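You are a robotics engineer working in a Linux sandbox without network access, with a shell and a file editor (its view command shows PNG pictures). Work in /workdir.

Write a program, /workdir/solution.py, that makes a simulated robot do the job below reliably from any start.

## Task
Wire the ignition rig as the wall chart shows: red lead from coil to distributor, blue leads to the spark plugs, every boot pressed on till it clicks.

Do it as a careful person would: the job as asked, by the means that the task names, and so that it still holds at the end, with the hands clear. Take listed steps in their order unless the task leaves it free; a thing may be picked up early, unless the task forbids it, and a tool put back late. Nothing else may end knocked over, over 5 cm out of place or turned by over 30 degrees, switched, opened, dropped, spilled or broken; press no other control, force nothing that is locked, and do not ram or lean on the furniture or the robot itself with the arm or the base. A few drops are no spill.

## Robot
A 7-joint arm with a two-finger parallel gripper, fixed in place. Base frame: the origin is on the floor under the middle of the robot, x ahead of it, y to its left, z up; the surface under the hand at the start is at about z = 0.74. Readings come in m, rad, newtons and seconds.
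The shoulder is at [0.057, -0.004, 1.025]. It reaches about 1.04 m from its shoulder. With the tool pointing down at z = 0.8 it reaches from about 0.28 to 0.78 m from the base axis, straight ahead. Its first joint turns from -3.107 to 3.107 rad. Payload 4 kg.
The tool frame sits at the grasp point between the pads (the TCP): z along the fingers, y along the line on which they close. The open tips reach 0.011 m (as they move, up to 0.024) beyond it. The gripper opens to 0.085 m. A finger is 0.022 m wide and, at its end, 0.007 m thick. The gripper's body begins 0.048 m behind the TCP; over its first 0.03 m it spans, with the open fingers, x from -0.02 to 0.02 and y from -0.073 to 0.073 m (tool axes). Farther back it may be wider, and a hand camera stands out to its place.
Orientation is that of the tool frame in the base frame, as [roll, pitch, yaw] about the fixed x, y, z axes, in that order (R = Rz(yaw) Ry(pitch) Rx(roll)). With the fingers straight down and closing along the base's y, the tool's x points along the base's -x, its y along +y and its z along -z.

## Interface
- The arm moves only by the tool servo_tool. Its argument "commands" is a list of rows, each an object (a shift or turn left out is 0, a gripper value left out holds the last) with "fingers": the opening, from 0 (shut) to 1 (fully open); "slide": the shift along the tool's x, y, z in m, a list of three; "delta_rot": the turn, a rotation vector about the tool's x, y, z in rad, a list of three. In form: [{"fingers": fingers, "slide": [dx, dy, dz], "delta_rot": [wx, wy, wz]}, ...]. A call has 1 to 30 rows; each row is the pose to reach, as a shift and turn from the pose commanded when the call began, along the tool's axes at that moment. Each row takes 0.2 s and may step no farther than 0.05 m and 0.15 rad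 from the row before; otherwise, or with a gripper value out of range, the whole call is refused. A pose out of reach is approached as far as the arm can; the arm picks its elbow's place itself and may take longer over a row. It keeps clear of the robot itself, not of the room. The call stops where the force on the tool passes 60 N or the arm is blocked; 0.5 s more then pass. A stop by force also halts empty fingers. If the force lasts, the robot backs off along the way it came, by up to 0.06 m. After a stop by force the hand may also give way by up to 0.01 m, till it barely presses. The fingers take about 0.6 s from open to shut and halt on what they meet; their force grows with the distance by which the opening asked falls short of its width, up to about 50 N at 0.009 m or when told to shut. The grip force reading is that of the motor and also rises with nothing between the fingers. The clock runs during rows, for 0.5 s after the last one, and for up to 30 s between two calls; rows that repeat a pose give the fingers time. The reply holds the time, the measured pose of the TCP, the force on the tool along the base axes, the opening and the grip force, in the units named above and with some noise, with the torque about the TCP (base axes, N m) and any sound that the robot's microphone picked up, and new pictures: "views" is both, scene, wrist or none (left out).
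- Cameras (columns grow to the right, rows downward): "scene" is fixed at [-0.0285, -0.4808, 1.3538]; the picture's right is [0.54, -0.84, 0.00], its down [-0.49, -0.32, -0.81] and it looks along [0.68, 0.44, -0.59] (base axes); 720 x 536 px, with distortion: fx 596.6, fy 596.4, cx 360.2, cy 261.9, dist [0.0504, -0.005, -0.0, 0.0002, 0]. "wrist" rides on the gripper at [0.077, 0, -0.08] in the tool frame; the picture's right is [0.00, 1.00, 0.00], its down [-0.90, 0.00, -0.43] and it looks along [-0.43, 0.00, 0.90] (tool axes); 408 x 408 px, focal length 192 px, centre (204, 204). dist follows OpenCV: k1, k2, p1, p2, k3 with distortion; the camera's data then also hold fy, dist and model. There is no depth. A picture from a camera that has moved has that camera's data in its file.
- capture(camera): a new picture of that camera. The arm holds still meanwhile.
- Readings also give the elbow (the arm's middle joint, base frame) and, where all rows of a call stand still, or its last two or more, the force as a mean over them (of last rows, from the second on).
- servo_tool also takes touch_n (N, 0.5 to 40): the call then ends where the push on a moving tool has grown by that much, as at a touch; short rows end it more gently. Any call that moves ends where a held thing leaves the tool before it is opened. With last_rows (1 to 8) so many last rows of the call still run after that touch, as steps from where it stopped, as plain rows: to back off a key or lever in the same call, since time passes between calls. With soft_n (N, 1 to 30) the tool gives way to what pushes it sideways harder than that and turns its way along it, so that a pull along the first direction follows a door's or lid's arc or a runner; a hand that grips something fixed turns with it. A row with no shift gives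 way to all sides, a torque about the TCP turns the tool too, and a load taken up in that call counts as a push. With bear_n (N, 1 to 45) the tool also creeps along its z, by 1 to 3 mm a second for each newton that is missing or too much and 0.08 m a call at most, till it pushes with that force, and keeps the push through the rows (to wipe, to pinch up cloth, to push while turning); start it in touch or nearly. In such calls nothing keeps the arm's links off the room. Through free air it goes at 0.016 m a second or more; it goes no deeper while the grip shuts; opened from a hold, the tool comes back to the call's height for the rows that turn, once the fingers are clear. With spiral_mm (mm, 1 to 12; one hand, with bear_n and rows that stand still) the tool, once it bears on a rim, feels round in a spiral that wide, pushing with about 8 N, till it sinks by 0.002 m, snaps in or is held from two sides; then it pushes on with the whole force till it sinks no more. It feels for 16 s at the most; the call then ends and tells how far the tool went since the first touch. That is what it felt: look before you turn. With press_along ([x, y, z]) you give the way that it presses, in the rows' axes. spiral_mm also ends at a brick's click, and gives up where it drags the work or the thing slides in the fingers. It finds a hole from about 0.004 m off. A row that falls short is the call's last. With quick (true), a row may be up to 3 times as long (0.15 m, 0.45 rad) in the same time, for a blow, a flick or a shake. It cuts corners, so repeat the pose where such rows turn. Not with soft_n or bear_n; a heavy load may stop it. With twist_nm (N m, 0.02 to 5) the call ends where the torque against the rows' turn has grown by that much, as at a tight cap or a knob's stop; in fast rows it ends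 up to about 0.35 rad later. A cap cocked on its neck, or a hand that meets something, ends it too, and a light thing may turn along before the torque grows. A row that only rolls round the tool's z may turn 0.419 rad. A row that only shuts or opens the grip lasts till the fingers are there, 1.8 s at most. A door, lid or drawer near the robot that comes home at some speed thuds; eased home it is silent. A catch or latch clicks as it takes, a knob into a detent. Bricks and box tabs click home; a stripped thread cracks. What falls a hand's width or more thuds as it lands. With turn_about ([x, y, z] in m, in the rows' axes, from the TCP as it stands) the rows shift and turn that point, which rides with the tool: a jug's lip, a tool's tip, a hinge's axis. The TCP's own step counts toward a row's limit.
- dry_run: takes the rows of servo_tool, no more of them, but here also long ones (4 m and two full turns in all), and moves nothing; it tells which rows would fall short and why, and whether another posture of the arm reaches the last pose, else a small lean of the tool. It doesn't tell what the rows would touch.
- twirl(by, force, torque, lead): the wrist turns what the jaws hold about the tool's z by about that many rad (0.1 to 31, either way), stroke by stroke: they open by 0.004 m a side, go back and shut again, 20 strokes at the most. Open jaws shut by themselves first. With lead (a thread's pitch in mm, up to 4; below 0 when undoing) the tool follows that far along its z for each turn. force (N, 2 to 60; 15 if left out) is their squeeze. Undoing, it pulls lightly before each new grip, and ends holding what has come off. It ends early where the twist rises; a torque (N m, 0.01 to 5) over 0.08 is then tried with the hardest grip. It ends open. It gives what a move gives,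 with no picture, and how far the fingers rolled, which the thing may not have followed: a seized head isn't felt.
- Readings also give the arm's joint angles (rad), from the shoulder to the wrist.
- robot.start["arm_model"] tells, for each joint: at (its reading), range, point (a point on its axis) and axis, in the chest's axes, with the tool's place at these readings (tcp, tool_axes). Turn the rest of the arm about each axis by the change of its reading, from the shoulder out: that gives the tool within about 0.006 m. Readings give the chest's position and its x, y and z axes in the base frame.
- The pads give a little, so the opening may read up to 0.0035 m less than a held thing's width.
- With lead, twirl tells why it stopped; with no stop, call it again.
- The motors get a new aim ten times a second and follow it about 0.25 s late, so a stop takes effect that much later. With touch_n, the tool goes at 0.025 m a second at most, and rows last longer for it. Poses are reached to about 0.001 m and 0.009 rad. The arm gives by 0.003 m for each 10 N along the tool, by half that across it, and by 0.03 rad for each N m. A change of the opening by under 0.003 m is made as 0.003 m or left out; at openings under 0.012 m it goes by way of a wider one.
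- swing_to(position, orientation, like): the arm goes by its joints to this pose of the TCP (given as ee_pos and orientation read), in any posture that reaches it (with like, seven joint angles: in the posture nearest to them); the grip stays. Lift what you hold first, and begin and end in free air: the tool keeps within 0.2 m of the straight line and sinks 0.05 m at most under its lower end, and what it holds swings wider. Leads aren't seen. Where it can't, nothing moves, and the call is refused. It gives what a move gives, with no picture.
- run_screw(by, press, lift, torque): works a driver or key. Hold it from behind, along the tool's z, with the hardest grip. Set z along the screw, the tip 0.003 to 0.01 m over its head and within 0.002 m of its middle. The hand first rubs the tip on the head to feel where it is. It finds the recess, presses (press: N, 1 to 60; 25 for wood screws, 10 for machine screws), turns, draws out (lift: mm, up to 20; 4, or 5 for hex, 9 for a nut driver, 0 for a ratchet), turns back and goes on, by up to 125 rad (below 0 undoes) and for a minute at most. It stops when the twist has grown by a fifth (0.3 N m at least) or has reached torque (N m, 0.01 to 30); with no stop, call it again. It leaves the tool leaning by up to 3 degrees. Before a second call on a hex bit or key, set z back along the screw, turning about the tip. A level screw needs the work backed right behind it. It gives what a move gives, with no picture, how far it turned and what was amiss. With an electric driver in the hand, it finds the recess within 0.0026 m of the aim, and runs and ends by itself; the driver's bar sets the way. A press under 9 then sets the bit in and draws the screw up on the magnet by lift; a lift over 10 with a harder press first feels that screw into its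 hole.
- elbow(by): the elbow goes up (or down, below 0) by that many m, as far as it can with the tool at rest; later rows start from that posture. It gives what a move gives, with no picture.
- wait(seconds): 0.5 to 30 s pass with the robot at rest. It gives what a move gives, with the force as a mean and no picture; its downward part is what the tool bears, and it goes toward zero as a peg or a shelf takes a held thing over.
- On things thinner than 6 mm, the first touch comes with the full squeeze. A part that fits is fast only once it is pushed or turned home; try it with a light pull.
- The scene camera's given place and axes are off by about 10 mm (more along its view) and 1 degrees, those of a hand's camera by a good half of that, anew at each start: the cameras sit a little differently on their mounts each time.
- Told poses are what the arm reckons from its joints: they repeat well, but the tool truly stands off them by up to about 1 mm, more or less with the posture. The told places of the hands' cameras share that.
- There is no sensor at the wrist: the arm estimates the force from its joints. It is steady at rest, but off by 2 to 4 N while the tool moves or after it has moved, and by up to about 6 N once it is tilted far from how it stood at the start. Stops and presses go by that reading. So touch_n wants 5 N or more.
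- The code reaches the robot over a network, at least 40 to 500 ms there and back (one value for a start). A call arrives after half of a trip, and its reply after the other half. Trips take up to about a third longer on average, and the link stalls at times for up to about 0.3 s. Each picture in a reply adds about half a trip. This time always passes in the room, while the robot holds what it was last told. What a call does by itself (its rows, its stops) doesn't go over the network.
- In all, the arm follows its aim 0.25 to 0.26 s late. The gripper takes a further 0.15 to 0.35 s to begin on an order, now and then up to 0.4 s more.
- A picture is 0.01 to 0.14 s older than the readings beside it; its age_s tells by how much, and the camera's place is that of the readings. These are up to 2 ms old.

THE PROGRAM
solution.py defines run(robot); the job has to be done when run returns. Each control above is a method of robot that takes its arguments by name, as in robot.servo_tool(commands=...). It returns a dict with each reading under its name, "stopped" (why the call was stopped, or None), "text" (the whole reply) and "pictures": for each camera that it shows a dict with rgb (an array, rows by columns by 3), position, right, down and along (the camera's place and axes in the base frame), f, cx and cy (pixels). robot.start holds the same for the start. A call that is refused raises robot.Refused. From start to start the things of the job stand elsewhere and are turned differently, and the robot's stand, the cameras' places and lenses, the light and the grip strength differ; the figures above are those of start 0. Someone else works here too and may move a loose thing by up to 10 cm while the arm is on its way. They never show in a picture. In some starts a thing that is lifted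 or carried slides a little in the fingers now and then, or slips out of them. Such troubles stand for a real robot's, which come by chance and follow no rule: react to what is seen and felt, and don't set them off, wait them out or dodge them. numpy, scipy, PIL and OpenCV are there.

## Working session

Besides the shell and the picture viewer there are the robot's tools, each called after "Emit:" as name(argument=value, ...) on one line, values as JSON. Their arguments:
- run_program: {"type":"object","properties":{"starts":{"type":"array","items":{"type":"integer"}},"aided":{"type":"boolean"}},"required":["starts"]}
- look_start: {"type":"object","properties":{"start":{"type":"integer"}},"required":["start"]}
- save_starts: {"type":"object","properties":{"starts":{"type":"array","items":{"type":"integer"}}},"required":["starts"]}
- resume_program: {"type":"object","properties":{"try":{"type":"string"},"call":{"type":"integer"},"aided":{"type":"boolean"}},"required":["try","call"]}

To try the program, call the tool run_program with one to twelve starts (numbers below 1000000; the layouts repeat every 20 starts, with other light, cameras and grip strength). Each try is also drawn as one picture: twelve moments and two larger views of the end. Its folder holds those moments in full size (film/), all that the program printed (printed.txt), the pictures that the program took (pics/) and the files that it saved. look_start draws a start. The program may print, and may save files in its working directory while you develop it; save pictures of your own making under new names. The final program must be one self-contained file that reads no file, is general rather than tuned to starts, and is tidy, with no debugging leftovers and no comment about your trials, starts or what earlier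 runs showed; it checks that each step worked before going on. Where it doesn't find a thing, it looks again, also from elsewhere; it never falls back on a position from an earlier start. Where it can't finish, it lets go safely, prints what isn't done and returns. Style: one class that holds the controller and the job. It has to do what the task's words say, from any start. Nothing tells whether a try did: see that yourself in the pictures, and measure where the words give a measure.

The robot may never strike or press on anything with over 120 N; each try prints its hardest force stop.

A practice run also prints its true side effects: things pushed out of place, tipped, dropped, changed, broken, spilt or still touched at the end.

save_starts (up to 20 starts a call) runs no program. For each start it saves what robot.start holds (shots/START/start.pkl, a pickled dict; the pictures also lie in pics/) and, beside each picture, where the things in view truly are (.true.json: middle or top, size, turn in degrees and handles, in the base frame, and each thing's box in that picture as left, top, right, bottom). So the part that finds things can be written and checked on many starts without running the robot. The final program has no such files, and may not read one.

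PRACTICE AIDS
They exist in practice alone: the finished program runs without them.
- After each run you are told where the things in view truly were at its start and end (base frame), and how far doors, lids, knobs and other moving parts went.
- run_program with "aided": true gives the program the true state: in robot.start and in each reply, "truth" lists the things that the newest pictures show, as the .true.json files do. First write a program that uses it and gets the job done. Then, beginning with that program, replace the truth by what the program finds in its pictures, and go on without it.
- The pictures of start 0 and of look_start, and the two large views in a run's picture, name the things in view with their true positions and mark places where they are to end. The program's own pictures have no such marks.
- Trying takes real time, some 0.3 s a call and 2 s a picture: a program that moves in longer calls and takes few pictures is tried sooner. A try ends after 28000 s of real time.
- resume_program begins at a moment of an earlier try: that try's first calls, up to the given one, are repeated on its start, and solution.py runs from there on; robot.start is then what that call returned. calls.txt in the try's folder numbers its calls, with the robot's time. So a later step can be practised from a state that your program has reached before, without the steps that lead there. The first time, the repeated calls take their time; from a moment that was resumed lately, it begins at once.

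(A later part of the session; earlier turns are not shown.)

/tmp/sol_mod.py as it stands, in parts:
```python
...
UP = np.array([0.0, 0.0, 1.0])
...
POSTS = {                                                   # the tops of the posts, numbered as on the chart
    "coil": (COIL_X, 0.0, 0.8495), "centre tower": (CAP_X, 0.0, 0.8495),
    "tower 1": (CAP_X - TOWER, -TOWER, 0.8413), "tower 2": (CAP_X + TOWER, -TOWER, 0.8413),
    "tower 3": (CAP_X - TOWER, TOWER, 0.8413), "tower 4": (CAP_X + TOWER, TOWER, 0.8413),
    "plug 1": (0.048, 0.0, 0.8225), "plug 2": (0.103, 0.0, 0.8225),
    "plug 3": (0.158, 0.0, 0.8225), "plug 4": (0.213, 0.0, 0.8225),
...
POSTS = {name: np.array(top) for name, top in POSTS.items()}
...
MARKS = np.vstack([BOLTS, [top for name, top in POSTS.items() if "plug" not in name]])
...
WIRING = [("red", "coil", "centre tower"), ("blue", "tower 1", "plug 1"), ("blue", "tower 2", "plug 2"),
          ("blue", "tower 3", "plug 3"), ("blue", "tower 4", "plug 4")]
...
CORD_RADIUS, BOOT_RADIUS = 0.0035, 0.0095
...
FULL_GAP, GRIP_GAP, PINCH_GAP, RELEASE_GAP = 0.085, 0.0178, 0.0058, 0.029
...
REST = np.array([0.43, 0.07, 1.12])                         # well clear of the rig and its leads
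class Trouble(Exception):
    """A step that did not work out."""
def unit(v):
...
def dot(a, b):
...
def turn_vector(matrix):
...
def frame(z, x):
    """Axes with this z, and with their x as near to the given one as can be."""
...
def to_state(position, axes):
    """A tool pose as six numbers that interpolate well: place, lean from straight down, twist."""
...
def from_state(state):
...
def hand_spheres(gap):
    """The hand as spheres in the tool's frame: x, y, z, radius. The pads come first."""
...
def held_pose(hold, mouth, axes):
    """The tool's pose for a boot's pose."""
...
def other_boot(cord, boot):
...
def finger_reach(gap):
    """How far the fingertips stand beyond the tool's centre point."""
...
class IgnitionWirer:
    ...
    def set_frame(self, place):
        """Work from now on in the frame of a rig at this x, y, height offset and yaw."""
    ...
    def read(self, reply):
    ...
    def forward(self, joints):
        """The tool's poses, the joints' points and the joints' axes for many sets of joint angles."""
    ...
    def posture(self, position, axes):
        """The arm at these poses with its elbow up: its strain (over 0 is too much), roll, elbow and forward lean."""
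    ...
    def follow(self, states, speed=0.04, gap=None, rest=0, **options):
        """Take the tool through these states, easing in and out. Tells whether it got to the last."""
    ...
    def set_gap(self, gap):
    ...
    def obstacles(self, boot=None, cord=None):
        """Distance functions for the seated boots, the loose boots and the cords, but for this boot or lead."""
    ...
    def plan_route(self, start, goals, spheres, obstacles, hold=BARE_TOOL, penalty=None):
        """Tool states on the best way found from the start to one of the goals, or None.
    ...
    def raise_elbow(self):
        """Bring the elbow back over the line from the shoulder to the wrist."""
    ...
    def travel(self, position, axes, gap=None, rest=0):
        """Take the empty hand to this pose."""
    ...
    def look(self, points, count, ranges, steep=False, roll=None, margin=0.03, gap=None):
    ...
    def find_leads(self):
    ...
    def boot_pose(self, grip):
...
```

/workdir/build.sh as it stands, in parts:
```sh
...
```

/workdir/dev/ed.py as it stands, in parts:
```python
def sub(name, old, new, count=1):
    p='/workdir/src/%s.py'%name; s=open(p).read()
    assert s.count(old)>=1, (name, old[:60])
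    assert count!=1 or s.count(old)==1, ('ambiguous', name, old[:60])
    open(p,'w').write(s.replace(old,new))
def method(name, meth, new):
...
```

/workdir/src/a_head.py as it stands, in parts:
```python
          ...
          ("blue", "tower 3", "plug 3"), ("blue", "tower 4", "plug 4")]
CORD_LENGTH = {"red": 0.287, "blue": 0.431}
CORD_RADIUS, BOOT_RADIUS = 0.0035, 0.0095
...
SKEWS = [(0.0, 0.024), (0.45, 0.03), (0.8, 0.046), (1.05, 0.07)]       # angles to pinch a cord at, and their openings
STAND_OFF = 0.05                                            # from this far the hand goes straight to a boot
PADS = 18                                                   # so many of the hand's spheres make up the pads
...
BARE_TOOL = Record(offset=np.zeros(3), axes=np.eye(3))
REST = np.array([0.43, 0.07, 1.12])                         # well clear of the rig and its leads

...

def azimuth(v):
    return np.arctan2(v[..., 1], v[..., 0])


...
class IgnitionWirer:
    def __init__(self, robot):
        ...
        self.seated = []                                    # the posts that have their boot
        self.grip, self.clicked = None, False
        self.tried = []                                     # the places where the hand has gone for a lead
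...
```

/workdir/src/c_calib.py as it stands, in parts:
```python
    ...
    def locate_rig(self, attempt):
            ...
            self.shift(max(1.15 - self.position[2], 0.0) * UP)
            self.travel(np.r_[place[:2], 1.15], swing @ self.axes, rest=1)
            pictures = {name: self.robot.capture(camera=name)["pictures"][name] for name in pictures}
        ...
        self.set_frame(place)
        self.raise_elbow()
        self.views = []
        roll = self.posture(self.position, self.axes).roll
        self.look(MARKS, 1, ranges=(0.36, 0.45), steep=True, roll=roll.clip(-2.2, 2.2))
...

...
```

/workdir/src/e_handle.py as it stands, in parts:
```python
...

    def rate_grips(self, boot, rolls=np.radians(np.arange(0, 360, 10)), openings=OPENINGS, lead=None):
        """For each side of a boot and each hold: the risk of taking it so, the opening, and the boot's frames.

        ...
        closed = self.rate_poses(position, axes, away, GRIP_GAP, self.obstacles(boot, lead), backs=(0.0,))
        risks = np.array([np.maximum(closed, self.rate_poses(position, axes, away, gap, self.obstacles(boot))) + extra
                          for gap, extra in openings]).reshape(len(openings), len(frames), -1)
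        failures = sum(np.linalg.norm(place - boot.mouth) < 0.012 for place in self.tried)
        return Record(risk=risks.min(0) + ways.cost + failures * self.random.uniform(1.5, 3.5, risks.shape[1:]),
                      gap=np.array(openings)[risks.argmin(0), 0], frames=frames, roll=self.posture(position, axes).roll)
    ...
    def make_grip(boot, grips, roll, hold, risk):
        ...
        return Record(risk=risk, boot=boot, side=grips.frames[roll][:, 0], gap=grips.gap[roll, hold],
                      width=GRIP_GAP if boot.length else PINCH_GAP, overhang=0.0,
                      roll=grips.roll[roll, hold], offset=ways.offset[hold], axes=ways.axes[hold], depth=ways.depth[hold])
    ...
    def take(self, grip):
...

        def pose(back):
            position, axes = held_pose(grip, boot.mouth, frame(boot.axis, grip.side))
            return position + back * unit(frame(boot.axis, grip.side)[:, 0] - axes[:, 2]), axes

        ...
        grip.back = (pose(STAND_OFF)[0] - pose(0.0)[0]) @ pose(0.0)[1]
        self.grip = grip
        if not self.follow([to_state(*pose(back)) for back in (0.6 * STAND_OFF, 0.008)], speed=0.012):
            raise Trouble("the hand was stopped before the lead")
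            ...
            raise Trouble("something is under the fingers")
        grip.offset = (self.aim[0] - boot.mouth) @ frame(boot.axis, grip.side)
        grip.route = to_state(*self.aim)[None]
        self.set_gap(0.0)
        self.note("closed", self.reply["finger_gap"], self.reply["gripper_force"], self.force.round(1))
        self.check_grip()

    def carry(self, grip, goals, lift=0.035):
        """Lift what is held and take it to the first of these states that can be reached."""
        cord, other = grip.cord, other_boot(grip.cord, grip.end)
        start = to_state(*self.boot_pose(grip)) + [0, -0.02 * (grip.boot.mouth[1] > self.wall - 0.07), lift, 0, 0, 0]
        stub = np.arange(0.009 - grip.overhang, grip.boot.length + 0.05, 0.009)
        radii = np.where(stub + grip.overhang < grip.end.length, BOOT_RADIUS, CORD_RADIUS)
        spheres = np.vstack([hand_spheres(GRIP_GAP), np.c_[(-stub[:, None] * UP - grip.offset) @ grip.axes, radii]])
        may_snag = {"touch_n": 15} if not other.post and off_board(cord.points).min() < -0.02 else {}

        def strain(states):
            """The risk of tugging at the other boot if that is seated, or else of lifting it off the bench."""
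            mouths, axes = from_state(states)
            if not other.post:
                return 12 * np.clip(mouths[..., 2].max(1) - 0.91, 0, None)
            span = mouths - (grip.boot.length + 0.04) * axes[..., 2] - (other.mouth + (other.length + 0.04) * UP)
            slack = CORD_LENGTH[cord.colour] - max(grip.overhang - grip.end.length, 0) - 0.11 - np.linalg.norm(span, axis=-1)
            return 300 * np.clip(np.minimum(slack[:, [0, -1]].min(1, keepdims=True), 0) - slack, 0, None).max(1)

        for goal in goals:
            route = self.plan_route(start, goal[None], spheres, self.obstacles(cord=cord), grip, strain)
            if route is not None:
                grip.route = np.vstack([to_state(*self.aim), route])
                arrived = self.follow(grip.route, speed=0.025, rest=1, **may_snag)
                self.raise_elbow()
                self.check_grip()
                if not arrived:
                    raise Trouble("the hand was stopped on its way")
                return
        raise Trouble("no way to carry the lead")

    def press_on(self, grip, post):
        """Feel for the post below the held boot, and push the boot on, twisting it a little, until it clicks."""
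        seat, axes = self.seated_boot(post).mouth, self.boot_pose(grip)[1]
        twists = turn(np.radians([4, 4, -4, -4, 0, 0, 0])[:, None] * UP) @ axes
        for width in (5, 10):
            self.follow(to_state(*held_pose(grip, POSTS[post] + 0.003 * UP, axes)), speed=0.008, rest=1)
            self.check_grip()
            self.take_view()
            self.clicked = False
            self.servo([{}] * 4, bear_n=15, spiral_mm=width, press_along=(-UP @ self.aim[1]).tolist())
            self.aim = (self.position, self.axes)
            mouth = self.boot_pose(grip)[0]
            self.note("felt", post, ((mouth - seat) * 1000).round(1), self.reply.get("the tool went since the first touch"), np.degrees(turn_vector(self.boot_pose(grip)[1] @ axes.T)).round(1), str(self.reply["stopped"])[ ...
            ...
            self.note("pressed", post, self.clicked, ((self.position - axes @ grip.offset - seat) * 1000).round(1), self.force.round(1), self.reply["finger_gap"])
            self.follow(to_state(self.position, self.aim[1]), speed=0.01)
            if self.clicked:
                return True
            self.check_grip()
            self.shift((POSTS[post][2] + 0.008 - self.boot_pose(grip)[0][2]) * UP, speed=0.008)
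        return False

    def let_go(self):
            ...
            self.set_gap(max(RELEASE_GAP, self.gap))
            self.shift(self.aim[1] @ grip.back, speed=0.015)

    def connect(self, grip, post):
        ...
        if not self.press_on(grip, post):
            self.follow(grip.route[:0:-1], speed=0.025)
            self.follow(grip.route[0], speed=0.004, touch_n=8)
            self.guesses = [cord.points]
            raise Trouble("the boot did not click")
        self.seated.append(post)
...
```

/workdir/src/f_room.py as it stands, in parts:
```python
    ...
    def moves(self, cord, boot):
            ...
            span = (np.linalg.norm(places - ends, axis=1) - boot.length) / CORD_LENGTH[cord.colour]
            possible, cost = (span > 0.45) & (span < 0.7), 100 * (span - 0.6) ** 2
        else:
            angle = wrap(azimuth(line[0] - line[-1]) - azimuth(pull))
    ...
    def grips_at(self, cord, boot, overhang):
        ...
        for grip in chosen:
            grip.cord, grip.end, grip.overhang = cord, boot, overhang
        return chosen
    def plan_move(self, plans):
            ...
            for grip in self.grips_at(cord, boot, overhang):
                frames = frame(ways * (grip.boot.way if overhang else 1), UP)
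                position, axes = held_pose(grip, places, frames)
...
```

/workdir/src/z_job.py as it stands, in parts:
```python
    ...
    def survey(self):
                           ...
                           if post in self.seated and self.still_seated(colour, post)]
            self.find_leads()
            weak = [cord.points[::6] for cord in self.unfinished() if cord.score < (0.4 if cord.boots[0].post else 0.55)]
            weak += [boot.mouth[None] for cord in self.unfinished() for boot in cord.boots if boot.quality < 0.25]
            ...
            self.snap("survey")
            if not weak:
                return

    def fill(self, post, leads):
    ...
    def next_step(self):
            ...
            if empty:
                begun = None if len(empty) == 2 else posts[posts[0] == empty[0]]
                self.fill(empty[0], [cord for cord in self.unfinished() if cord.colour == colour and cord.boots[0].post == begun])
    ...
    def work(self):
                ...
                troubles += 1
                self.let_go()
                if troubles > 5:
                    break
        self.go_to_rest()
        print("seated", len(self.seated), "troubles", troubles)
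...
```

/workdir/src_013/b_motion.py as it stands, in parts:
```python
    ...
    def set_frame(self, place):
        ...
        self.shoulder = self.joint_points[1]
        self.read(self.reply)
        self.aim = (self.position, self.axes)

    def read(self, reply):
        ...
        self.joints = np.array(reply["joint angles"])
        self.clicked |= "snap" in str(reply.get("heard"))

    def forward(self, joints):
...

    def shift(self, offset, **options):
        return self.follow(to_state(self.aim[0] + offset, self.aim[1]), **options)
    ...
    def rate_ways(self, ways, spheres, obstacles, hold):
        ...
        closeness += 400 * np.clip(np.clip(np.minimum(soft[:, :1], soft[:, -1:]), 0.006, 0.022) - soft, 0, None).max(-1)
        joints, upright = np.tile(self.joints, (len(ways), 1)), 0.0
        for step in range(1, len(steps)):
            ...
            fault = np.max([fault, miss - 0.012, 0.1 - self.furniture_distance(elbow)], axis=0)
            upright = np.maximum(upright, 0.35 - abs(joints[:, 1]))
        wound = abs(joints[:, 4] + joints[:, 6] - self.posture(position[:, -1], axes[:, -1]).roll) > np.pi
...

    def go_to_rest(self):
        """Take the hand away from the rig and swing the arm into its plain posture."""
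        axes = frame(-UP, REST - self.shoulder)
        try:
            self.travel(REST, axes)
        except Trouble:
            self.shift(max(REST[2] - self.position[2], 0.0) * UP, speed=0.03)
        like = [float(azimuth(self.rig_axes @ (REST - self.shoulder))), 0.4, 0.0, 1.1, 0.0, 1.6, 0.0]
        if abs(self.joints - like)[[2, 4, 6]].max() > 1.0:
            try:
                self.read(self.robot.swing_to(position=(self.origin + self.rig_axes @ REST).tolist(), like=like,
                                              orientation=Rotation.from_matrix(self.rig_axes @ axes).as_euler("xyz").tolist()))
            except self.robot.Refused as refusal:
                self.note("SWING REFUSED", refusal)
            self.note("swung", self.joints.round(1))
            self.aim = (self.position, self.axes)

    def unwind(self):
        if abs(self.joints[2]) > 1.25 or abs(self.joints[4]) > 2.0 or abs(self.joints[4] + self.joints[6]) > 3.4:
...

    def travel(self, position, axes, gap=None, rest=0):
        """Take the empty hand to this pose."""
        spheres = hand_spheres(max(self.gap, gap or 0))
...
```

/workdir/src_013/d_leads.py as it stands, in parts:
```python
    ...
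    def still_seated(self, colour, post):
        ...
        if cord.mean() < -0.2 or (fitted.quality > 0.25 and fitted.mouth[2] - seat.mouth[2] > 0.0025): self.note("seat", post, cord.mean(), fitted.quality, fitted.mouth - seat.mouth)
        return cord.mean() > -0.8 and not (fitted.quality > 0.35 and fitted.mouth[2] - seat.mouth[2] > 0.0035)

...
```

View /tmp/m.png

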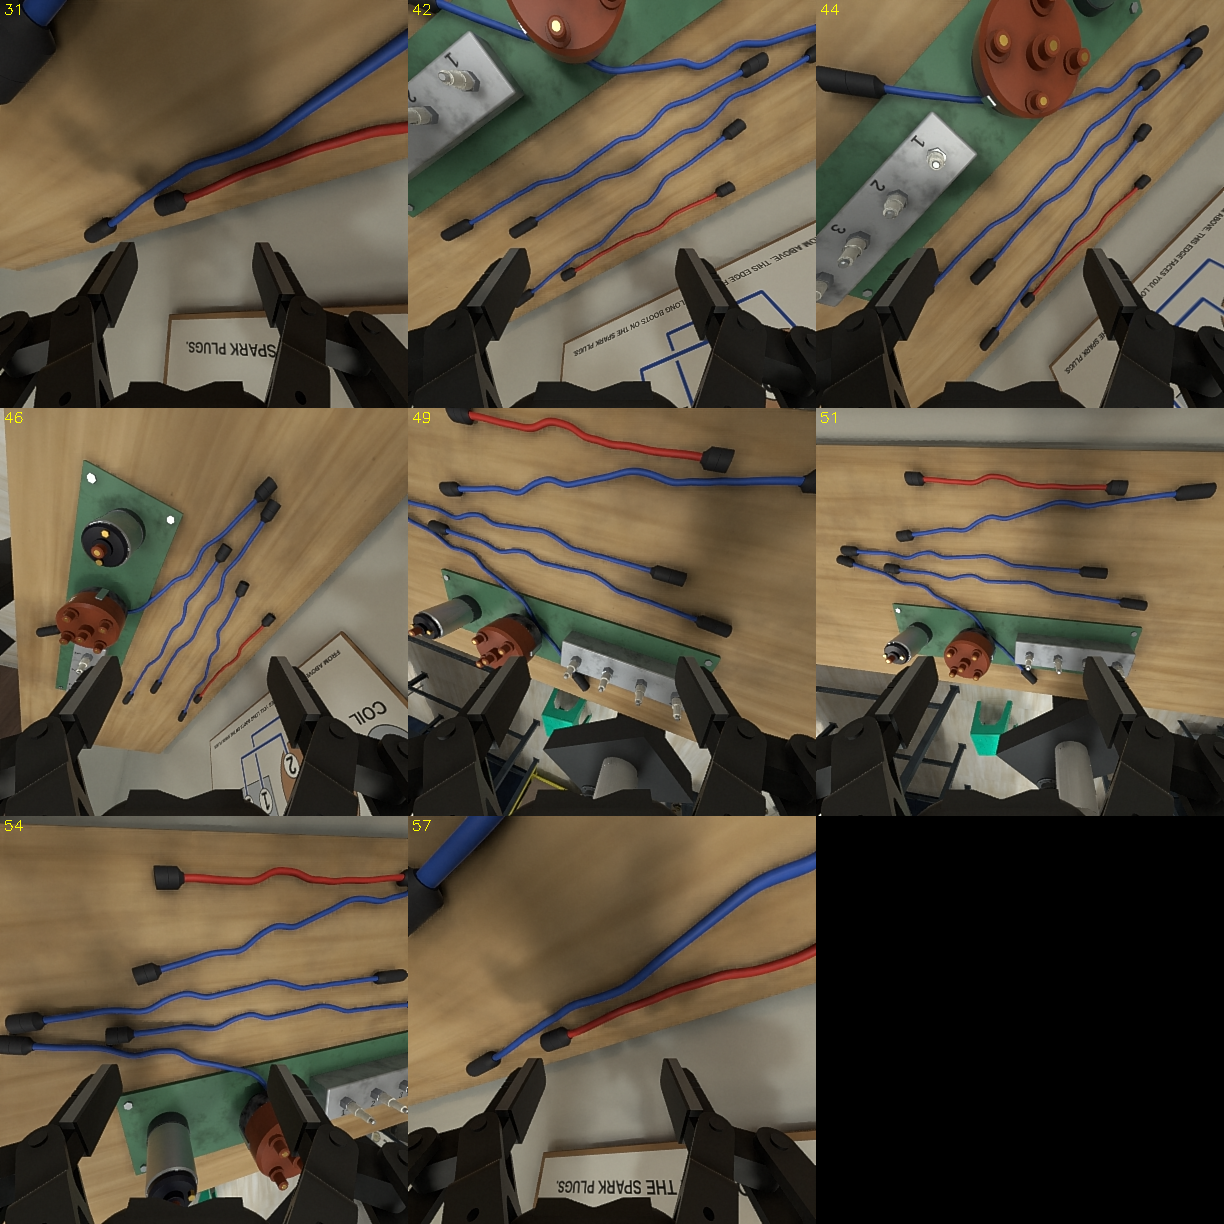

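```bash
cd /workdir && python3 - <<'E'
import sys; sys.path.insert(0,'dev')
from ed import *
# resync
sub('b_motion','''    def shift(self, offset, **options):''','''    def take_stock(self):
        """Reckon further moves from the measured pose, so that small errors do not add up."""
        self.aim = (self.position, self.axes)

    def shift(self, offset, **options):''')
sub('b_motion','''        self.read(self.reply)
        self.aim = (self.position, self.axes)''','''        self.read(self.reply)
        self.take_stock()''') if False else None
sub('a_head','''        self.read(self.reply)
        self.aim = (self.position, self.axes)''','''        self.read(self.reply)
        self.take_stock()''')
sub('b_motion','''                self.aim = (self.position, self.axes)
                return False''','''                self.take_stock()
                return False''')
sub('b_motion','''            self.raise_elbow()
            if arrived:''','''            self.raise_elbow()
            self.take_stock()
            if arrived:''')
sub('b_motion','gap=None, rest=0):\n        """Take the empty hand','gap=None, rest=1):\n        """Take the empty hand')
sub('c_calib',', rest=1)',')',count=0)
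sub('a_head','''        self.clicked |= "snap" in str(reply.get("heard"))''','''        self.clicked |= "snap" in str(reply.get("heard"))
        self.popped |= "pop" in str(reply.get("heard"))''')
sub('a_head','self.grip, self.clicked = None, False','''self.grip = None
        self.clicked = self.popped = False                  # whether a boot has been heard to go on, or to come off''')
sub('a_head','''REST = np.array([0.43, 0.07, 1.12])                         # well clear of the rig and its leads''',
'''REST = np.array([0.0, 0.2, 0.0, 1.6, 0.0, 0.5, 0.0])         # a plain posture, with the hand high over the rig''')
method('b_motion','go_to_rest','''
    def go_to_rest(self):
        """Take the hand well clear of the rig and its leads, and swing the arm into its plain posture."""
        like = np.r_[azimuth(self.rig_axes @ (np.array([-0.3, 0.04, 0.0]) - self.shoulder)), REST[1:]]
        (position,), (axes,), _, _ = self.forward(like[None])
        try:
            self.travel(position, axes)
        except Trouble:
            self.shift(max(position[2] - self.position[2], 0.0) * UP, speed=0.03)
        if abs(self.joints - like)[[2, 4, 6]].max() > 1.0:
            try:
                self.read(self.robot.swing_to(position=(self.origin + self.rig_axes @ position).tolist(), like=like.tolist(),
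                                              orientation=Rotation.from_matrix(self.rig_axes @ axes).as_euler("xyz").tolist()))
            except self.robot.Refused as refusal:
                self.note("SWING REFUSED", refusal)
            self.note("swung", self.joints.round(1), self.position)
            self.take_stock()
''')
sub('b_motion','upright = np.maximum(upright, 0.35 - abs(joints[:, 1]))','upright = np.max([upright, 0.35 - abs(joints[:, 1]), 0.3 - abs(joints[:, 5])], axis=0)')
sub('b_motion','joints, upright = np.tile(self.joints, (len(ways), 1)), 0.0','joints, upright = np.tile(self.joints, (len(ways), 1)), np.zeros(len(ways))')
sub('b_motion','upright','straight',count=0)
# seat check
sub('d_leads','return cord.mean() > -0.8 and not (fitted.quality > 0.35 and fitted.mouth[2] - seat.mouth[2] > 0.0035)',
'''raised = self.popped and fitted.quality > 0.3 and fitted.mouth[2] - seat.mouth[2] > 0.003
        return cord.mean() > (-0.9 if self.popped else -1.5) and not raised''')
# wide pinches
sub('a_head','''def azimuth(v):''','''def lag(gap):
    """How much deeper the hand has to go for widely opened fingertips to stand where closed ones will."""
    return finger_reach(0.03) - finger_reach(gap) if gap > 0.04 else 0.0


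def azimuth(v):''')
sub('e_handle','''        risks = np.array([np.maximum(closed, self.rate_poses(position, axes, away, gap, self.obstacles(boot))) + extra
                          for gap, extra in openings]).reshape(len(openings), len(frames), -1)
        failures = sum(np.linalg.norm(place - boot.mouth) < 0.012 for place in self.tried)
        return Record(risk=risks.min(0) + ways.cost + failures * self.random.uniform(1.5, 3.5, risks.shape[1:]),''',
'''        risks = [self.rate_poses(position + lag(gap) * axes[..., 2], axes, away, gap, self.obstacles(boot)) for gap, _ in openings]
        risks = (np.maximum(closed, risks) + np.array(openings)[:, 1:]).reshape(len(openings), len(frames), -1)
        return Record(risk=risks.min(0) + ways.cost + self.tries_at(boot) * self.random.uniform(1.0, 3.0, risks.shape[1:]),''')
sub('e_handle','''    def rate_grips(self''','''    def tries_at(self, boot):
        return sum(np.linalg.norm(place - boot.mouth) < 0.012 for place in self.tried)

    def rate_grips(self''')
sub('e_handle','''        def pose(back):
            position, axes = held_pose(grip, boot.mouth, frame(boot.axis, grip.side))
            return position + back * unit(''','''        def pose(back, gap=grip.gap):
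            position, axes = held_pose(grip, boot.mouth, frame(boot.axis, grip.side))
            return position + lag(gap) * axes[:, 2] + back * unit(''')
sub('e_handle','''        grip.offset = (self.aim[0] - boot.mouth) @ frame(boot.axis, grip.side)
        grip.route = to_state(*self.aim)[None]
        self.set_gap(0.0)
''','''        for gap in np.arange(grip.gap - 0.01, 0.03, -0.01) if lag(grip.gap) else ():
            self.follow(to_state(*pose(-0.001, gap)), gap=gap, rest=2)
        self.set_gap(0.0)
        grip.offset = (self.aim[0] - boot.mouth) @ frame(boot.axis, grip.side)
''')
sub('e_handle','''        self.grip = grip
        if not self.follow([''','''        grip.route, self.grip = None, grip
        if not self.follow([''')
sub('e_handle','overhang=0.0,','overhang=0.0, way=1,')
method('e_handle','carry','''
    def carry(self, grip, goals, lift=0.035):
        """Lift what is held and take it to the first of these states that can be reached."""
        cord, other = grip.cord, other_boot(grip.cord, grip.end)
        start = to_state(*self.boot_pose(grip)) + [0, -0.02 * (grip.boot.mouth[1] > self.wall - 0.07), lift, 0, 0, 0]
        stub = np.arange(0.009 - grip.overhang, grip.boot.length + 0.05, 0.009)
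        radii = np.where(stub + grip.overhang < grip.end.length, BOOT_RADIUS, CORD_RADIUS)
        load = (-grip.way * stub[:, None] * UP - grip.offset) @ grip.axes
        spheres = np.vstack([hand_spheres(GRIP_GAP), np.c_[load, radii]])

        def beyond_ends(values, allowed):
            return np.clip(values - np.maximum(values[:, [0, -1]].max(1, keepdims=True), allowed), 0, None).max(1)

        def strain(states):
            """The risk of winding the cord round the hand, of tugging at a seated boot, or of lifting a loose one."""
            mouths, axes = from_state(states)
            towards = (other.mouth - mouths) * [1, 1, 0]
            winding = 10 * beyond_ends(dot(unit(towards), axes[..., 0]), 0.4)
            if not other.post:
                return winding + 12 * beyond_ends(mouths[..., 2], 0.91)
            span = mouths - grip.way * (grip.boot.length + 0.04) * axes[..., 2] - (other.mouth + (other.length + 0.04) * UP)
            free = CORD_LENGTH[cord.colour] - max(grip.overhang - grip.end.length, 0) - 0.11
            return (winding + 300 * beyond_ends(np.linalg.norm(span, axis=-1), free)
                    + 60 * beyond_ends(-np.linalg.norm(towards, axis=-1), -0.11))

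        for goal in goals:
            route = self.plan_route(start, goal[None], spheres, self.obstacles(cord=cord), grip, strain)
            if route is not None:
                grip.route = np.vstack([to_state(*self.aim), route])
                arrived = self.follow(grip.route, speed=0.025, rest=1, touch_n=min(6 + 6 * self.tries_at(grip.boot), 30))
                self.raise_elbow()
                self.take_stock()
                self.check_grip()
                if not arrived:
                    raise Trouble("the lead caught on its way")
                return
        raise Trouble("no way to carry the lead")

    def put_back(self):
        """Take a lead that is still in the fingers back the way it came."""
        grip = self.grip
        if grip is not None and grip.route is not None and self.reply["finger_gap"] > 0.5 * grip.width:
            misses = np.linalg.norm(grip.route[:, :3] - self.position, axis=1)
            misses += 0.1 * np.linalg.norm(turn_vector(from_state(grip.route)[1] @ self.axes.T), axis=1)
            if misses.argmin() == 0 or self.follow(grip.route[misses.argmin():0:-1], speed=0.025, touch_n=20):
                self.follow(grip.route[0] + [0, 0, 0.002, 0, 0, 0], speed=0.004, touch_n=8)
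            self.guesses = [grip.cord.points]
''')
sub('e_handle','''            self.follow(grip.route[:0:-1], speed=0.025)
            self.follow(grip.route[0], speed=0.004, touch_n=8)
            self.guesses = [cord.points]
''','')
sub('e_handle','''            self.aim = (self.position, self.axes)
            mouth''','''            self.take_stock()
            mouth''')
sub('e_handle','''            self.follow(to_state(self.position, self.aim[1]), speed=0.01)
            if self.clicked:''','''            self.follow(to_state(self.position, self.aim[1]), speed=0.01)
            if self.clicked:''')
sub('e_handle','''            self.shift((POSTS[post][2] + 0.008 - self.boot_pose(grip)[0][2]) * UP, speed=0.008)
''','''            self.shift((POSTS[post][2] + 0.008 - self.boot_pose(grip)[0][2]) * UP, speed=0.008, rest=1)
            self.take_stock()
''')
sub('e_handle','''            self.shift(self.aim[1] @ grip.back, speed=0.015)
''','''            self.take_stock()
            self.shift(self.aim[1] @ grip.back, speed=0.015, rest=1)
            self.take_stock()
''')
sub('z_job','''                self.let_go()
                if troubles''','''                self.put_back()
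                self.let_go()
                if troubles''')
sub('z_job','''            self.find_leads()
''','''            self.find_leads()
''')
sub('f_room','''            grip.cord, grip.end, grip.overhang = cord, boot, overhang''','''            grip.cord, grip.end, grip.overhang, grip.way = cord, boot, overhang, grip.boot.way if overhang else 1''')
sub('f_room','frame(ways * (grip.boot.way if overhang else 1), UP)','frame(ways * grip.way, UP)')
sub('f_room','''            possible, cost = (span > 0.45) & (span < 0.7), 100 * (span - 0.6) ** 2
''','''            possible = (span > 0.45) & (span < 0.7)
            cost = 100 * (span - 0.6) ** 2 + 4 * np.linalg.norm(places - POSTS[PARTNER[anchor]], axis=1)
''')
sub('a_head','''CORD_LENGTH = {''','''PARTNER = {a: b for _, *posts in WIRING for a, b in (posts, posts[::-1])}
CORD_LENGTH = {''')
sub('z_job','begun = None if len(empty) == 2 else posts[posts[0] == empty[0]]','begun = None if len(empty) == 2 else PARTNER[empty[0]]')
sub('z_job','''            if not weak:
                return''','''            if not weak:
                break
        self.popped = False''')
E
cat > src/z_test.py <<'E'

    def note(self, *words):
        pass

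    def work(self):
        self.front, self.wall = -0.148, 0.334
        self.set_frame(PLACE)
        self.note("joints", self.joints)
        self.shift(0.1 * UP)
        self.go_to_rest()
        self.note("joints", self.joints)
        self.views = []
        self.look(MARKS, 2, ranges=(0.3, 0.45))
        self.note("joints", self.joints)
E
python3 - <<'E'
import pickle
L=pickle.load(open('/workdir/runs/014_start15/log.pkl','rb')); print(L['snaps'][-1]['place'], [(i+1,c[0]) for i,c in enumerate(L['calls'])][418:426])
open('/workdir/src/z_test.py','a').write('\n\nPLACE = %r\n'%L['snaps'][-1]['place'].tolist())
E
./build.sh z_test; python3 dev/t_move.py 014_start2 014_start2:54 014_start15 014_start18:133 014_start2:521 2>&1 | grep -v Warn
```

```text
[ 3.33014718e-01 -3.01069957e-01  3.02862034e-04  3.14189558e+00] [(419, 'capture'), (420, 'servo_tool'), (421, 'servo_tool'), (422, 'capture'), (423, 'servo_tool'), (424, 'servo_tool'), (425, 'servo_tool'), (426, 'servo_tool')]
1422 solution.py
014_start2
    choice [0.1682 0.283  0.749 ] [(inf, 0.0), (inf, 0.0)]
    move? gain 5.61 before 9.97 red [0.1682 0.283  0.749 ] overhang 0.043 risk 2.53 gap 0.07 slant 60.0 depth 0.005 to [0.44  0.112] [0.121  0.2296]
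   -> move gain 5.6 risk 2.5 gap 0.070 5s
014_start2:54
    choice [0.1652 0.2888 0.749 ] [(inf, 0.0), (inf, 0.0)]
    move? gain 5.55 before 9.99 red [0.1652 0.2888 0.749 ] overhang 0.068 risk 2.5 gap 0.07 slant 70.0 depth 0.005 to [0.4   0.112] [0.0829 0.2347]
   -> move gain 5.6 risk 2.5 gap 0.070 5s
014_start15
    choice [0.0739 0.2831 0.749 ] [(inf, 0.0), (inf, 0.0)]
    move? gain 5.21 before 8.9 red [0.0739 0.2831 0.749 ] overhang 0.043 risk 2.19 gap 0.024 slant 90.0 depth 0.002 to [0.56  0.162] [0.2257 0.224 ]
   -> move gain 5.2 risk 2.2 gap 0.024 5s
014_start18:133
    choice [-0.3864  0.1002  0.7445] [(inf, 0.0)]
    move? gain 3.55 before 12.43 red [-0.3864  0.1002  0.7445] overhang 0.098 risk 0.53 gap 0.024 slant 70.0 depth 0.011 to [-0.36  0.16] [-0.202  0.   ]
   -> move gain 3.6 risk 0.5 gap 0.024 2s
014_start2:521
    choice [ 0.0764 -0.1715  0.6682] [(inf, 0.0)]
    move? gain 5.55 before 7.0 blue [ 0.0764 -0.1715  0.6682] overhang 0.14600000000000002 risk 0.17 gap 0.024 slant 80.0 depth 0.011 to [-0.36   0.162] [-0.0896  0.0226]
   -> move gain 5.6 risk 0.2 gap 0.024 2sTraceback (most recent call last):
  File "<stdin>", line 12, in <module>
  File "/workdir/dev/ed.py", line 3, in sub
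    assert s.count(old)>=1, (name, old[:60])
           ^^^^^^^^^^^^^^^
AssertionError: ('a_head', '        self.read(self.reply)\n        self.aim = (self.posit')
```

```bash
cd /workdir && d=$(ls -td /tmp/bash_jobs.*/*/ | head -3); for x in $d; do ls $x; done; grep -l "def put_back" /tmp/bash_jobs.*/*/* 2>/dev/null; grep -n "def set_frame\|def take_stock" src/*.py
```

```text
pid
stderr
stdout
waiter
src/b_motion.py:3:    def set_frame(self, place):
src/b_motion.py:110:    def take_stock(self):
```

```bash
cd /workdir && python3 - <<'E'
s=open('dev/ed.py').read()
s=s.replace('''def sub(name, old, new, count=1):
    p='/workdir/src/%s.py'%name; s=open(p).read()
    assert s.count(old)>=1, (name, old[:60])
    assert count!=1 or s.count(old)==1, ('ambiguous', name, old[:60])
''','''import glob
def sub(name, old, new, count=1):
    p='/workdir/src/%s.py'%name; s=open(p).read()
    if old not in s:
        others=[f for f in glob.glob('/workdir/src/*.py') if old in open(f).read() and 'z_test' not in f and 'z_survey' not in f]
        if len(others)!=1: print('!! NOT FOUND',name,repr(old[:90])); return
        p=others[0]; s=open(p).read()
    if count==1 and s.count(old)!=1: print('!! AMBIGUOUS',name,repr(old[:90])); return
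''')
open('dev/ed.py','w').write(s)
E
python3 - <<'E'
import sys; sys.path.insert(0,'dev')
from ed import *
sub('b_motion','''        self.read(self.reply)
        self.aim = (self.position, self.axes)''','''        self.read(self.reply)
        self.take_stock()''')
sub('b_motion','''                self.aim = (self.position, self.axes)
                return False''','''                self.take_stock()
                return False''')
sub('b_motion','''            self.raise_elbow()
            if arrived:''','''            self.raise_elbow()
            self.take_stock()
            if arrived:''')
sub('b_motion','gap=None, rest=0):\n        """Take the empty hand','gap=None, rest=1):\n        """Take the empty hand')
sub('c_calib',', rest=1)',')',count=0)
sub('b_motion','''        self.clicked |= "snap" in str(reply.get("heard"))''','''        self.clicked |= "snap" in str(reply.get("heard"))
        self.popped |= "pop" in str(reply.get("heard"))''')
sub('a_head','self.grip, self.clicked = None, False','''self.grip = None
        self.clicked = self.popped = False                  # whether a boot has been heard to go on, or to come off''')
sub('a_head','''REST = np.array([0.43, 0.07, 1.12])                         # well clear of the rig and its leads''',
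'''REST = np.array([0.0, 0.2, 0.0, 1.6, 0.0, 0.5, 0.0])        # a plain posture, with the hand high over the rig''')
method('b_motion','go_to_rest','''
    def go_to_rest(self):
        """Take the hand well clear of the rig and its leads, and swing the arm into its plain posture."""
        like = np.r_[azimuth(self.rig_axes @ (np.array([-0.3, 0.04, 0.0]) - self.shoulder)), REST[1:]]
        (position,), (axes,), _, _ = self.forward(like[None])
        try:
            self.travel(position, axes)
        except Trouble:
            self.shift(max(position[2] - self.position[2], 0.0) * UP, speed=0.03)
        if abs(self.joints - like)[[2, 4, 6]].max() > 1.0:
            try:
                self.read(self.robot.swing_to(position=(self.origin + self.rig_axes @ position).tolist(), like=like.tolist(),
                                              orientation=Rotation.from_matrix(self.rig_axes @ axes).as_euler("xyz").tolist()))
            except self.robot.Refused as refusal:
                self.note("SWING REFUSED", refusal)
            self.note("swung", self.joints.round(1), self.position)
            self.take_stock()
''')
sub('b_motion','upright = np.maximum(upright, 0.35 - abs(joints[:, 1]))','upright = np.max([upright, 0.35 - abs(joints[:, 1]), 0.3 - abs(joints[:, 5])], axis=0)')
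sub('b_motion','joints, upright = np.tile(self.joints, (len(ways), 1)), 0.0','joints, upright = np.tile(self.joints, (len(ways), 1)), np.zeros(len(ways))')
sub('b_motion','upright','straight',count=0)
sub('d_leads','return cord.mean() > -0.8 and not (fitted.quality > 0.35 and fitted.mouth[2] - seat.mouth[2] > 0.0035)',
'''raised = self.popped and fitted.quality > 0.3 and fitted.mouth[2] - seat.mouth[2] > 0.003
        return cord.mean() > (-0.9 if self.popped else -1.5) and not raised''')
sub('a_head','''def azimuth(v):''','''def lag(gap):
    """How much deeper the hand has to go for widely opened fingertips to stand where closed ones will."""
    return finger_reach(0.03) - finger_reach(gap) if gap > 0.04 else 0.0


def azimuth(v):''')
sub('e_handle','''        risks = np.array([np.maximum(closed, self.rate_poses(position, axes, away, gap, self.obstacles(boot))) + extra
                          for gap, extra in openings]).reshape(len(openings), len(frames), -1)
        failures = sum(np.linalg.norm(place - boot.mouth) < 0.012 for place in self.tried)
        return Record(risk=risks.min(0) + ways.cost + failures * self.random.uniform(1.5, 3.5, risks.shape[1:]),''',
'''        risks = [self.rate_poses(position + lag(gap) * axes[..., 2], axes, away, gap, self.obstacles(boot)) for gap, _ in openings]
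        risks = (np.maximum(closed, risks) + np.array(openings)[:, 1:]).reshape(len(openings), len(frames), -1)
        return Record(risk=risks.min(0) + ways.cost + self.tries_at(boot) * self.random.uniform(1.0, 3.0, risks.shape[1:]),''')
sub('e_handle','''    def rate_grips(self''','''    def tries_at(self, boot):
        return sum(np.linalg.norm(place - boot.mouth) < 0.012 for place in self.tried)

    def rate_grips(self''')
sub('e_handle','''        def pose(back):
            position, axes = held_pose(grip, boot.mouth, frame(boot.axis, grip.side))
            return position + back * unit(''','''        def pose(back, gap=grip.gap):
            position, axes = held_pose(grip, boot.mouth, frame(boot.axis, grip.side))
            return position + lag(gap) * axes[:, 2] + back * unit(''')
sub('e_handle','''        grip.offset = (self.aim[0] - boot.mouth) @ frame(boot.axis, grip.side)
        grip.route = to_state(*self.aim)[None]
        self.set_gap(0.0)
''','''        for gap in np.arange(grip.gap - 0.01, 0.03, -0.01) if lag(grip.gap) else ():
            self.follow(to_state(*pose(-0.001, gap)), gap=gap, rest=2)
        self.set_gap(0.0)
        grip.offset = (self.aim[0] - boot.mouth) @ frame(boot.axis, grip.side)
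''')
sub('e_handle','''        self.grip = grip
        if not self.follow([''','''        grip.route, self.grip = None, grip
        if not self.follow([''')
sub('e_handle','overhang=0.0,','overhang=0.0, way=1,')
method('e_handle','carry','''
    def carry(self, grip, goals, lift=0.035):
        """Lift what is held and take it to the first of these states that can be reached."""
        cord, other = grip.cord, other_boot(grip.cord, grip.end)
        start = to_state(*self.boot_pose(grip)) + [0, -0.02 * (grip.boot.mouth[1] > self.wall - 0.07), lift, 0, 0, 0]
        stub = np.arange(0.009 - grip.overhang, grip.boot.length + 0.05, 0.009)
        radii = np.where(stub + grip.overhang < grip.end.length, BOOT_RADIUS, CORD_RADIUS)
        load = (-grip.way * stub[:, None] * UP - grip.offset) @ grip.axes
        spheres = np.vstack([hand_spheres(GRIP_GAP), np.c_[load, radii]])

        def beyond_ends(values, allowed):
            return np.clip(values - np.maximum(values[:, [0, -1]].max(1, keepdims=True), allowed), 0, None).max(1)

        def strain(states):
            """The risk of winding the cord round the hand, of tugging at a seated boot, or of lifting a loose one."""
            mouths, axes = from_state(states)
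            towards = (other.mouth - mouths) * [1, 1, 0]
            winding = 10 * beyond_ends(dot(unit(towards), axes[..., 0]), 0.4)
            if not other.post:
                return winding + 12 * beyond_ends(mouths[..., 2], 0.91)
            span = mouths - grip.way * (grip.boot.length + 0.04) * axes[..., 2] - (other.mouth + (other.length + 0.04) * UP)
            free = CORD_LENGTH[cord.colour] - max(grip.overhang - grip.end.length, 0) - 0.11
            return (winding + 300 * beyond_ends(np.linalg.norm(span, axis=-1), free)
                    + 60 * beyond_ends(-np.linalg.norm(towards, axis=-1), -0.11))

        for goal in goals:
            route = self.plan_route(start, goal[None], spheres, self.obstacles(cord=cord), grip, strain)
            if route is not None:
                grip.route = np.vstack([to_state(*self.aim), route])
                arrived = self.follow(grip.route, speed=0.025, rest=1, touch_n=min(6 + 6 * self.tries_at(grip.boot), 30))
                self.raise_elbow()
                self.take_stock()
                self.check_grip()
                if not arrived:
                    raise Trouble("the lead caught on its way")
                return
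        raise Trouble("no way to carry the lead")

    def put_back(self):
        """Take a lead that is still in the fingers back the way it came."""
        grip = self.grip
        if grip is not None and grip.route is not None and self.reply["finger_gap"] > 0.5 * grip.width:
            misses = np.linalg.norm(grip.route[:, :3] - self.position, axis=1)
            misses += 0.1 * np.linalg.norm(turn_vector(from_state(grip.route)[1] @ self.axes.T), axis=1)
            if misses.argmin() == 0 or self.follow(grip.route[misses.argmin():0:-1], speed=0.025, touch_n=20):
                self.follow(grip.route[0] + [0, 0, 0.002, 0, 0, 0], speed=0.004, touch_n=8)
            self.guesses = [grip.cord.points]
''')
sub('e_handle','''            self.follow(grip.route[:0:-1], speed=0.025)
            self.follow(grip.route[0], speed=0.004, touch_n=8)
            self.guesses = [cord.points]
''','')
sub('e_handle','''            self.aim = (self.position, self.axes)
            mouth''','''            self.take_stock()
            mouth''')
sub('e_handle','''            self.shift((POSTS[post][2] + 0.008 - self.boot_pose(grip)[0][2]) * UP, speed=0.008)
''','''            self.shift((POSTS[post][2] + 0.008 - self.boot_pose(grip)[0][2]) * UP, speed=0.008, rest=1)
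            self.take_stock()
''')
sub('e_handle','''            self.shift(self.aim[1] @ grip.back, speed=0.015)
''','''            self.take_stock()
            self.shift(self.aim[1] @ grip.back, speed=0.015, rest=1)
            self.take_stock()
''')
sub('z_job','''                self.let_go()
                if troubles''','''                self.put_back()
                self.let_go()
                if troubles''')
sub('f_room','''            grip.cord, grip.end, grip.overhang = cord, boot, overhang''','''            grip.cord, grip.end, grip.overhang, grip.way = cord, boot, overhang, grip.boot.way if overhang else 1''')
sub('f_room','frame(ways * (grip.boot.way if overhang else 1), UP)','frame(ways * grip.way, UP)')
sub('f_room','''            possible, cost = (span > 0.45) & (span < 0.7), 100 * (span - 0.6) ** 2
''','''            possible = (span > 0.45) & (span < 0.7)
            cost = 100 * (span - 0.6) ** 2 + 4 * np.linalg.norm(places - POSTS[PARTNER[anchor]], axis=1)
''')
sub('a_head','''CORD_LENGTH = {''','''PARTNER = {a: b for _, *posts in WIRING for a, b in (posts, posts[::-1])}
CORD_LENGTH = {''')
sub('z_job','begun = None if len(empty) == 2 else posts[posts[0] == empty[0]]','begun = None if len(empty) == 2 else PARTNER[empty[0]]')
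sub('z_job','''            if not weak:
                return''','''            if not weak:
                break
        self.popped = False''')
E
./build.sh z_test; python3 dev/t_move.py 014_start2 014_start2:54 014_start15 014_start18:133 014_start2:521 2>&1 | grep -v Warn
```

```text
1453 solution.py
014_start2
    choice [0.1682 0.283  0.749 ] [(inf, 0.0), (inf, 0.0)]
    move? gain 5.1 before 9.97 red [0.1682 0.283  0.749 ] overhang 0.168 risk 2.54 gap 0.03 slant 42.0 depth 0.002 to [0.44  0.112] [0.121  0.2296]
   -> move gain 5.1 risk 2.5 gap 0.030 5s
014_start2:54
    choice [0.1652 0.2888 0.749 ] [(inf, 0.0), (inf, 0.0)]
    move? gain 5.04 before 9.99 red [0.1652 0.2888 0.749 ] overhang 0.168 risk 2.62 gap 0.03 slant 42.0 depth 0.002 to [0.4   0.112] [0.0829 0.2347]
   -> move gain 5.0 risk 2.6 gap 0.030 5s
014_start15
    choice [0.0739 0.2831 0.749 ] [(inf, 0.0), (inf, 0.0)]
    move? gain 5.21 before 8.9 red [0.0739 0.2831 0.749 ] overhang 0.043 risk 2.19 gap 0.024 slant 90.0 depth 0.002 to [0.56  0.162] [0.2257 0.224 ]
   -> move gain 5.2 risk 2.2 gap 0.024 5s
014_start18:133
    choice [-0.3864  0.1002  0.7445] [(inf, 0.0)]
    move? gain 2.17 before 12.43 red [-0.3864  0.1002  0.7445] overhang 0.098 risk 0.53 gap 0.024 slant 70.0 depth 0.011 to [-0.36  0.16] [-0.202  0.   ]
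   -> move gain 2.2 risk 0.5 gap 0.024 2s
014_start2:521
    choice [ 0.0764 -0.1715  0.6682] [(inf, 0.0)]
    move? gain 4.37 before 7.0 blue [ 0.0764 -0.1715  0.6682] overhang 0.116 risk 1.33 gap 0.046 slant 90.0 depth 0.011 to [0.2   0.137] [-0.0896  0.0226]
   -> move gain 4.4 risk 1.3 gap 0.046 2s
```

Emit:
resume_program(try="014_start15", call=423)

```text
start 15: the program ran to its end; ended at 1151 s after 8 calls; force stops 3, the hardest at 74 N; side effects: none; picture: runs/015_start15/film.png
truly, at the start (base frame, m): red ignition lead middle [0.427, -0.582, 0.745]; red lead short boot middle [0.581, -0.577, 0.749], turned -89.0 degrees; red lead short boot middle [0.273, -0.583, 0.749], turned -89.0 degrees; blue ignition lead middle [0.421, -0.394, 0.745]; blue lead short boot middle [0.645, -0.387, 0.749], turned -89.0 degrees; blue lead long boot middle [0.188, -0.396, 0.749], turned -89.0 degrees; blue ignition lead middle [0.218, -0.452, 0.745]; blue lead short boot middle [0.442, -0.44, 0.749], turned -88.0 degrees; blue lead long boot middle [-0.015, -0.46, 0.749], turned -87.0 degrees; blue ignition lead middle [0.36, -0.52, 0.745]; blue lead short boot middle [0.573, -0.451, 0.749], turned -77.0 degrees; blue lead long boot middle [0.139, -0.592, 0.749], turned -74.0 degrees; blue ignition lead middle [0.361, -0.547, 0.749]; blue lead short boot middle [0.584, -0.527, 0.749], turned 102.0 degrees; blue lead long boot middle [0.128, -0.54, 0.749], turned -99.0 degrees
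truly, at the end (base frame, m): red ignition lead middle [0.502, -0.313, 0.894]; red lead short boot middle [0.4, -0.3, 0.853], turned -13.0 degrees; red lead short boot middle [0.605, -0.304, 0.815], turned 71.0 degrees; blue ignition lead middle [0.344, -0.37, 0.861]; blue lead short boot middle [0.422, -0.278, 0.845], turned -105.0 degrees; blue lead long boot middle [0.426, -0.467, 0.755], turned -110.0 degrees; blue ignition lead middle [0.362, -0.343, 0.89]; blue lead short boot middle [0.377, -0.277, 0.845], turned -79.0 degrees; blue ignition lead middle [0.362, -0.524, 0.745]; blue lead short boot middle [0.573, -0.45, 0.749], turned -76.0 degrees; blue lead long boot middle [0.156, -0.629, 0.749], turned -54.0 degrees; blue ignition lead middle [0.305, -0.545, 0.752]; blue lead long boot middle [0.074, -0.52, 0.749], turned -103.0 degrees
```

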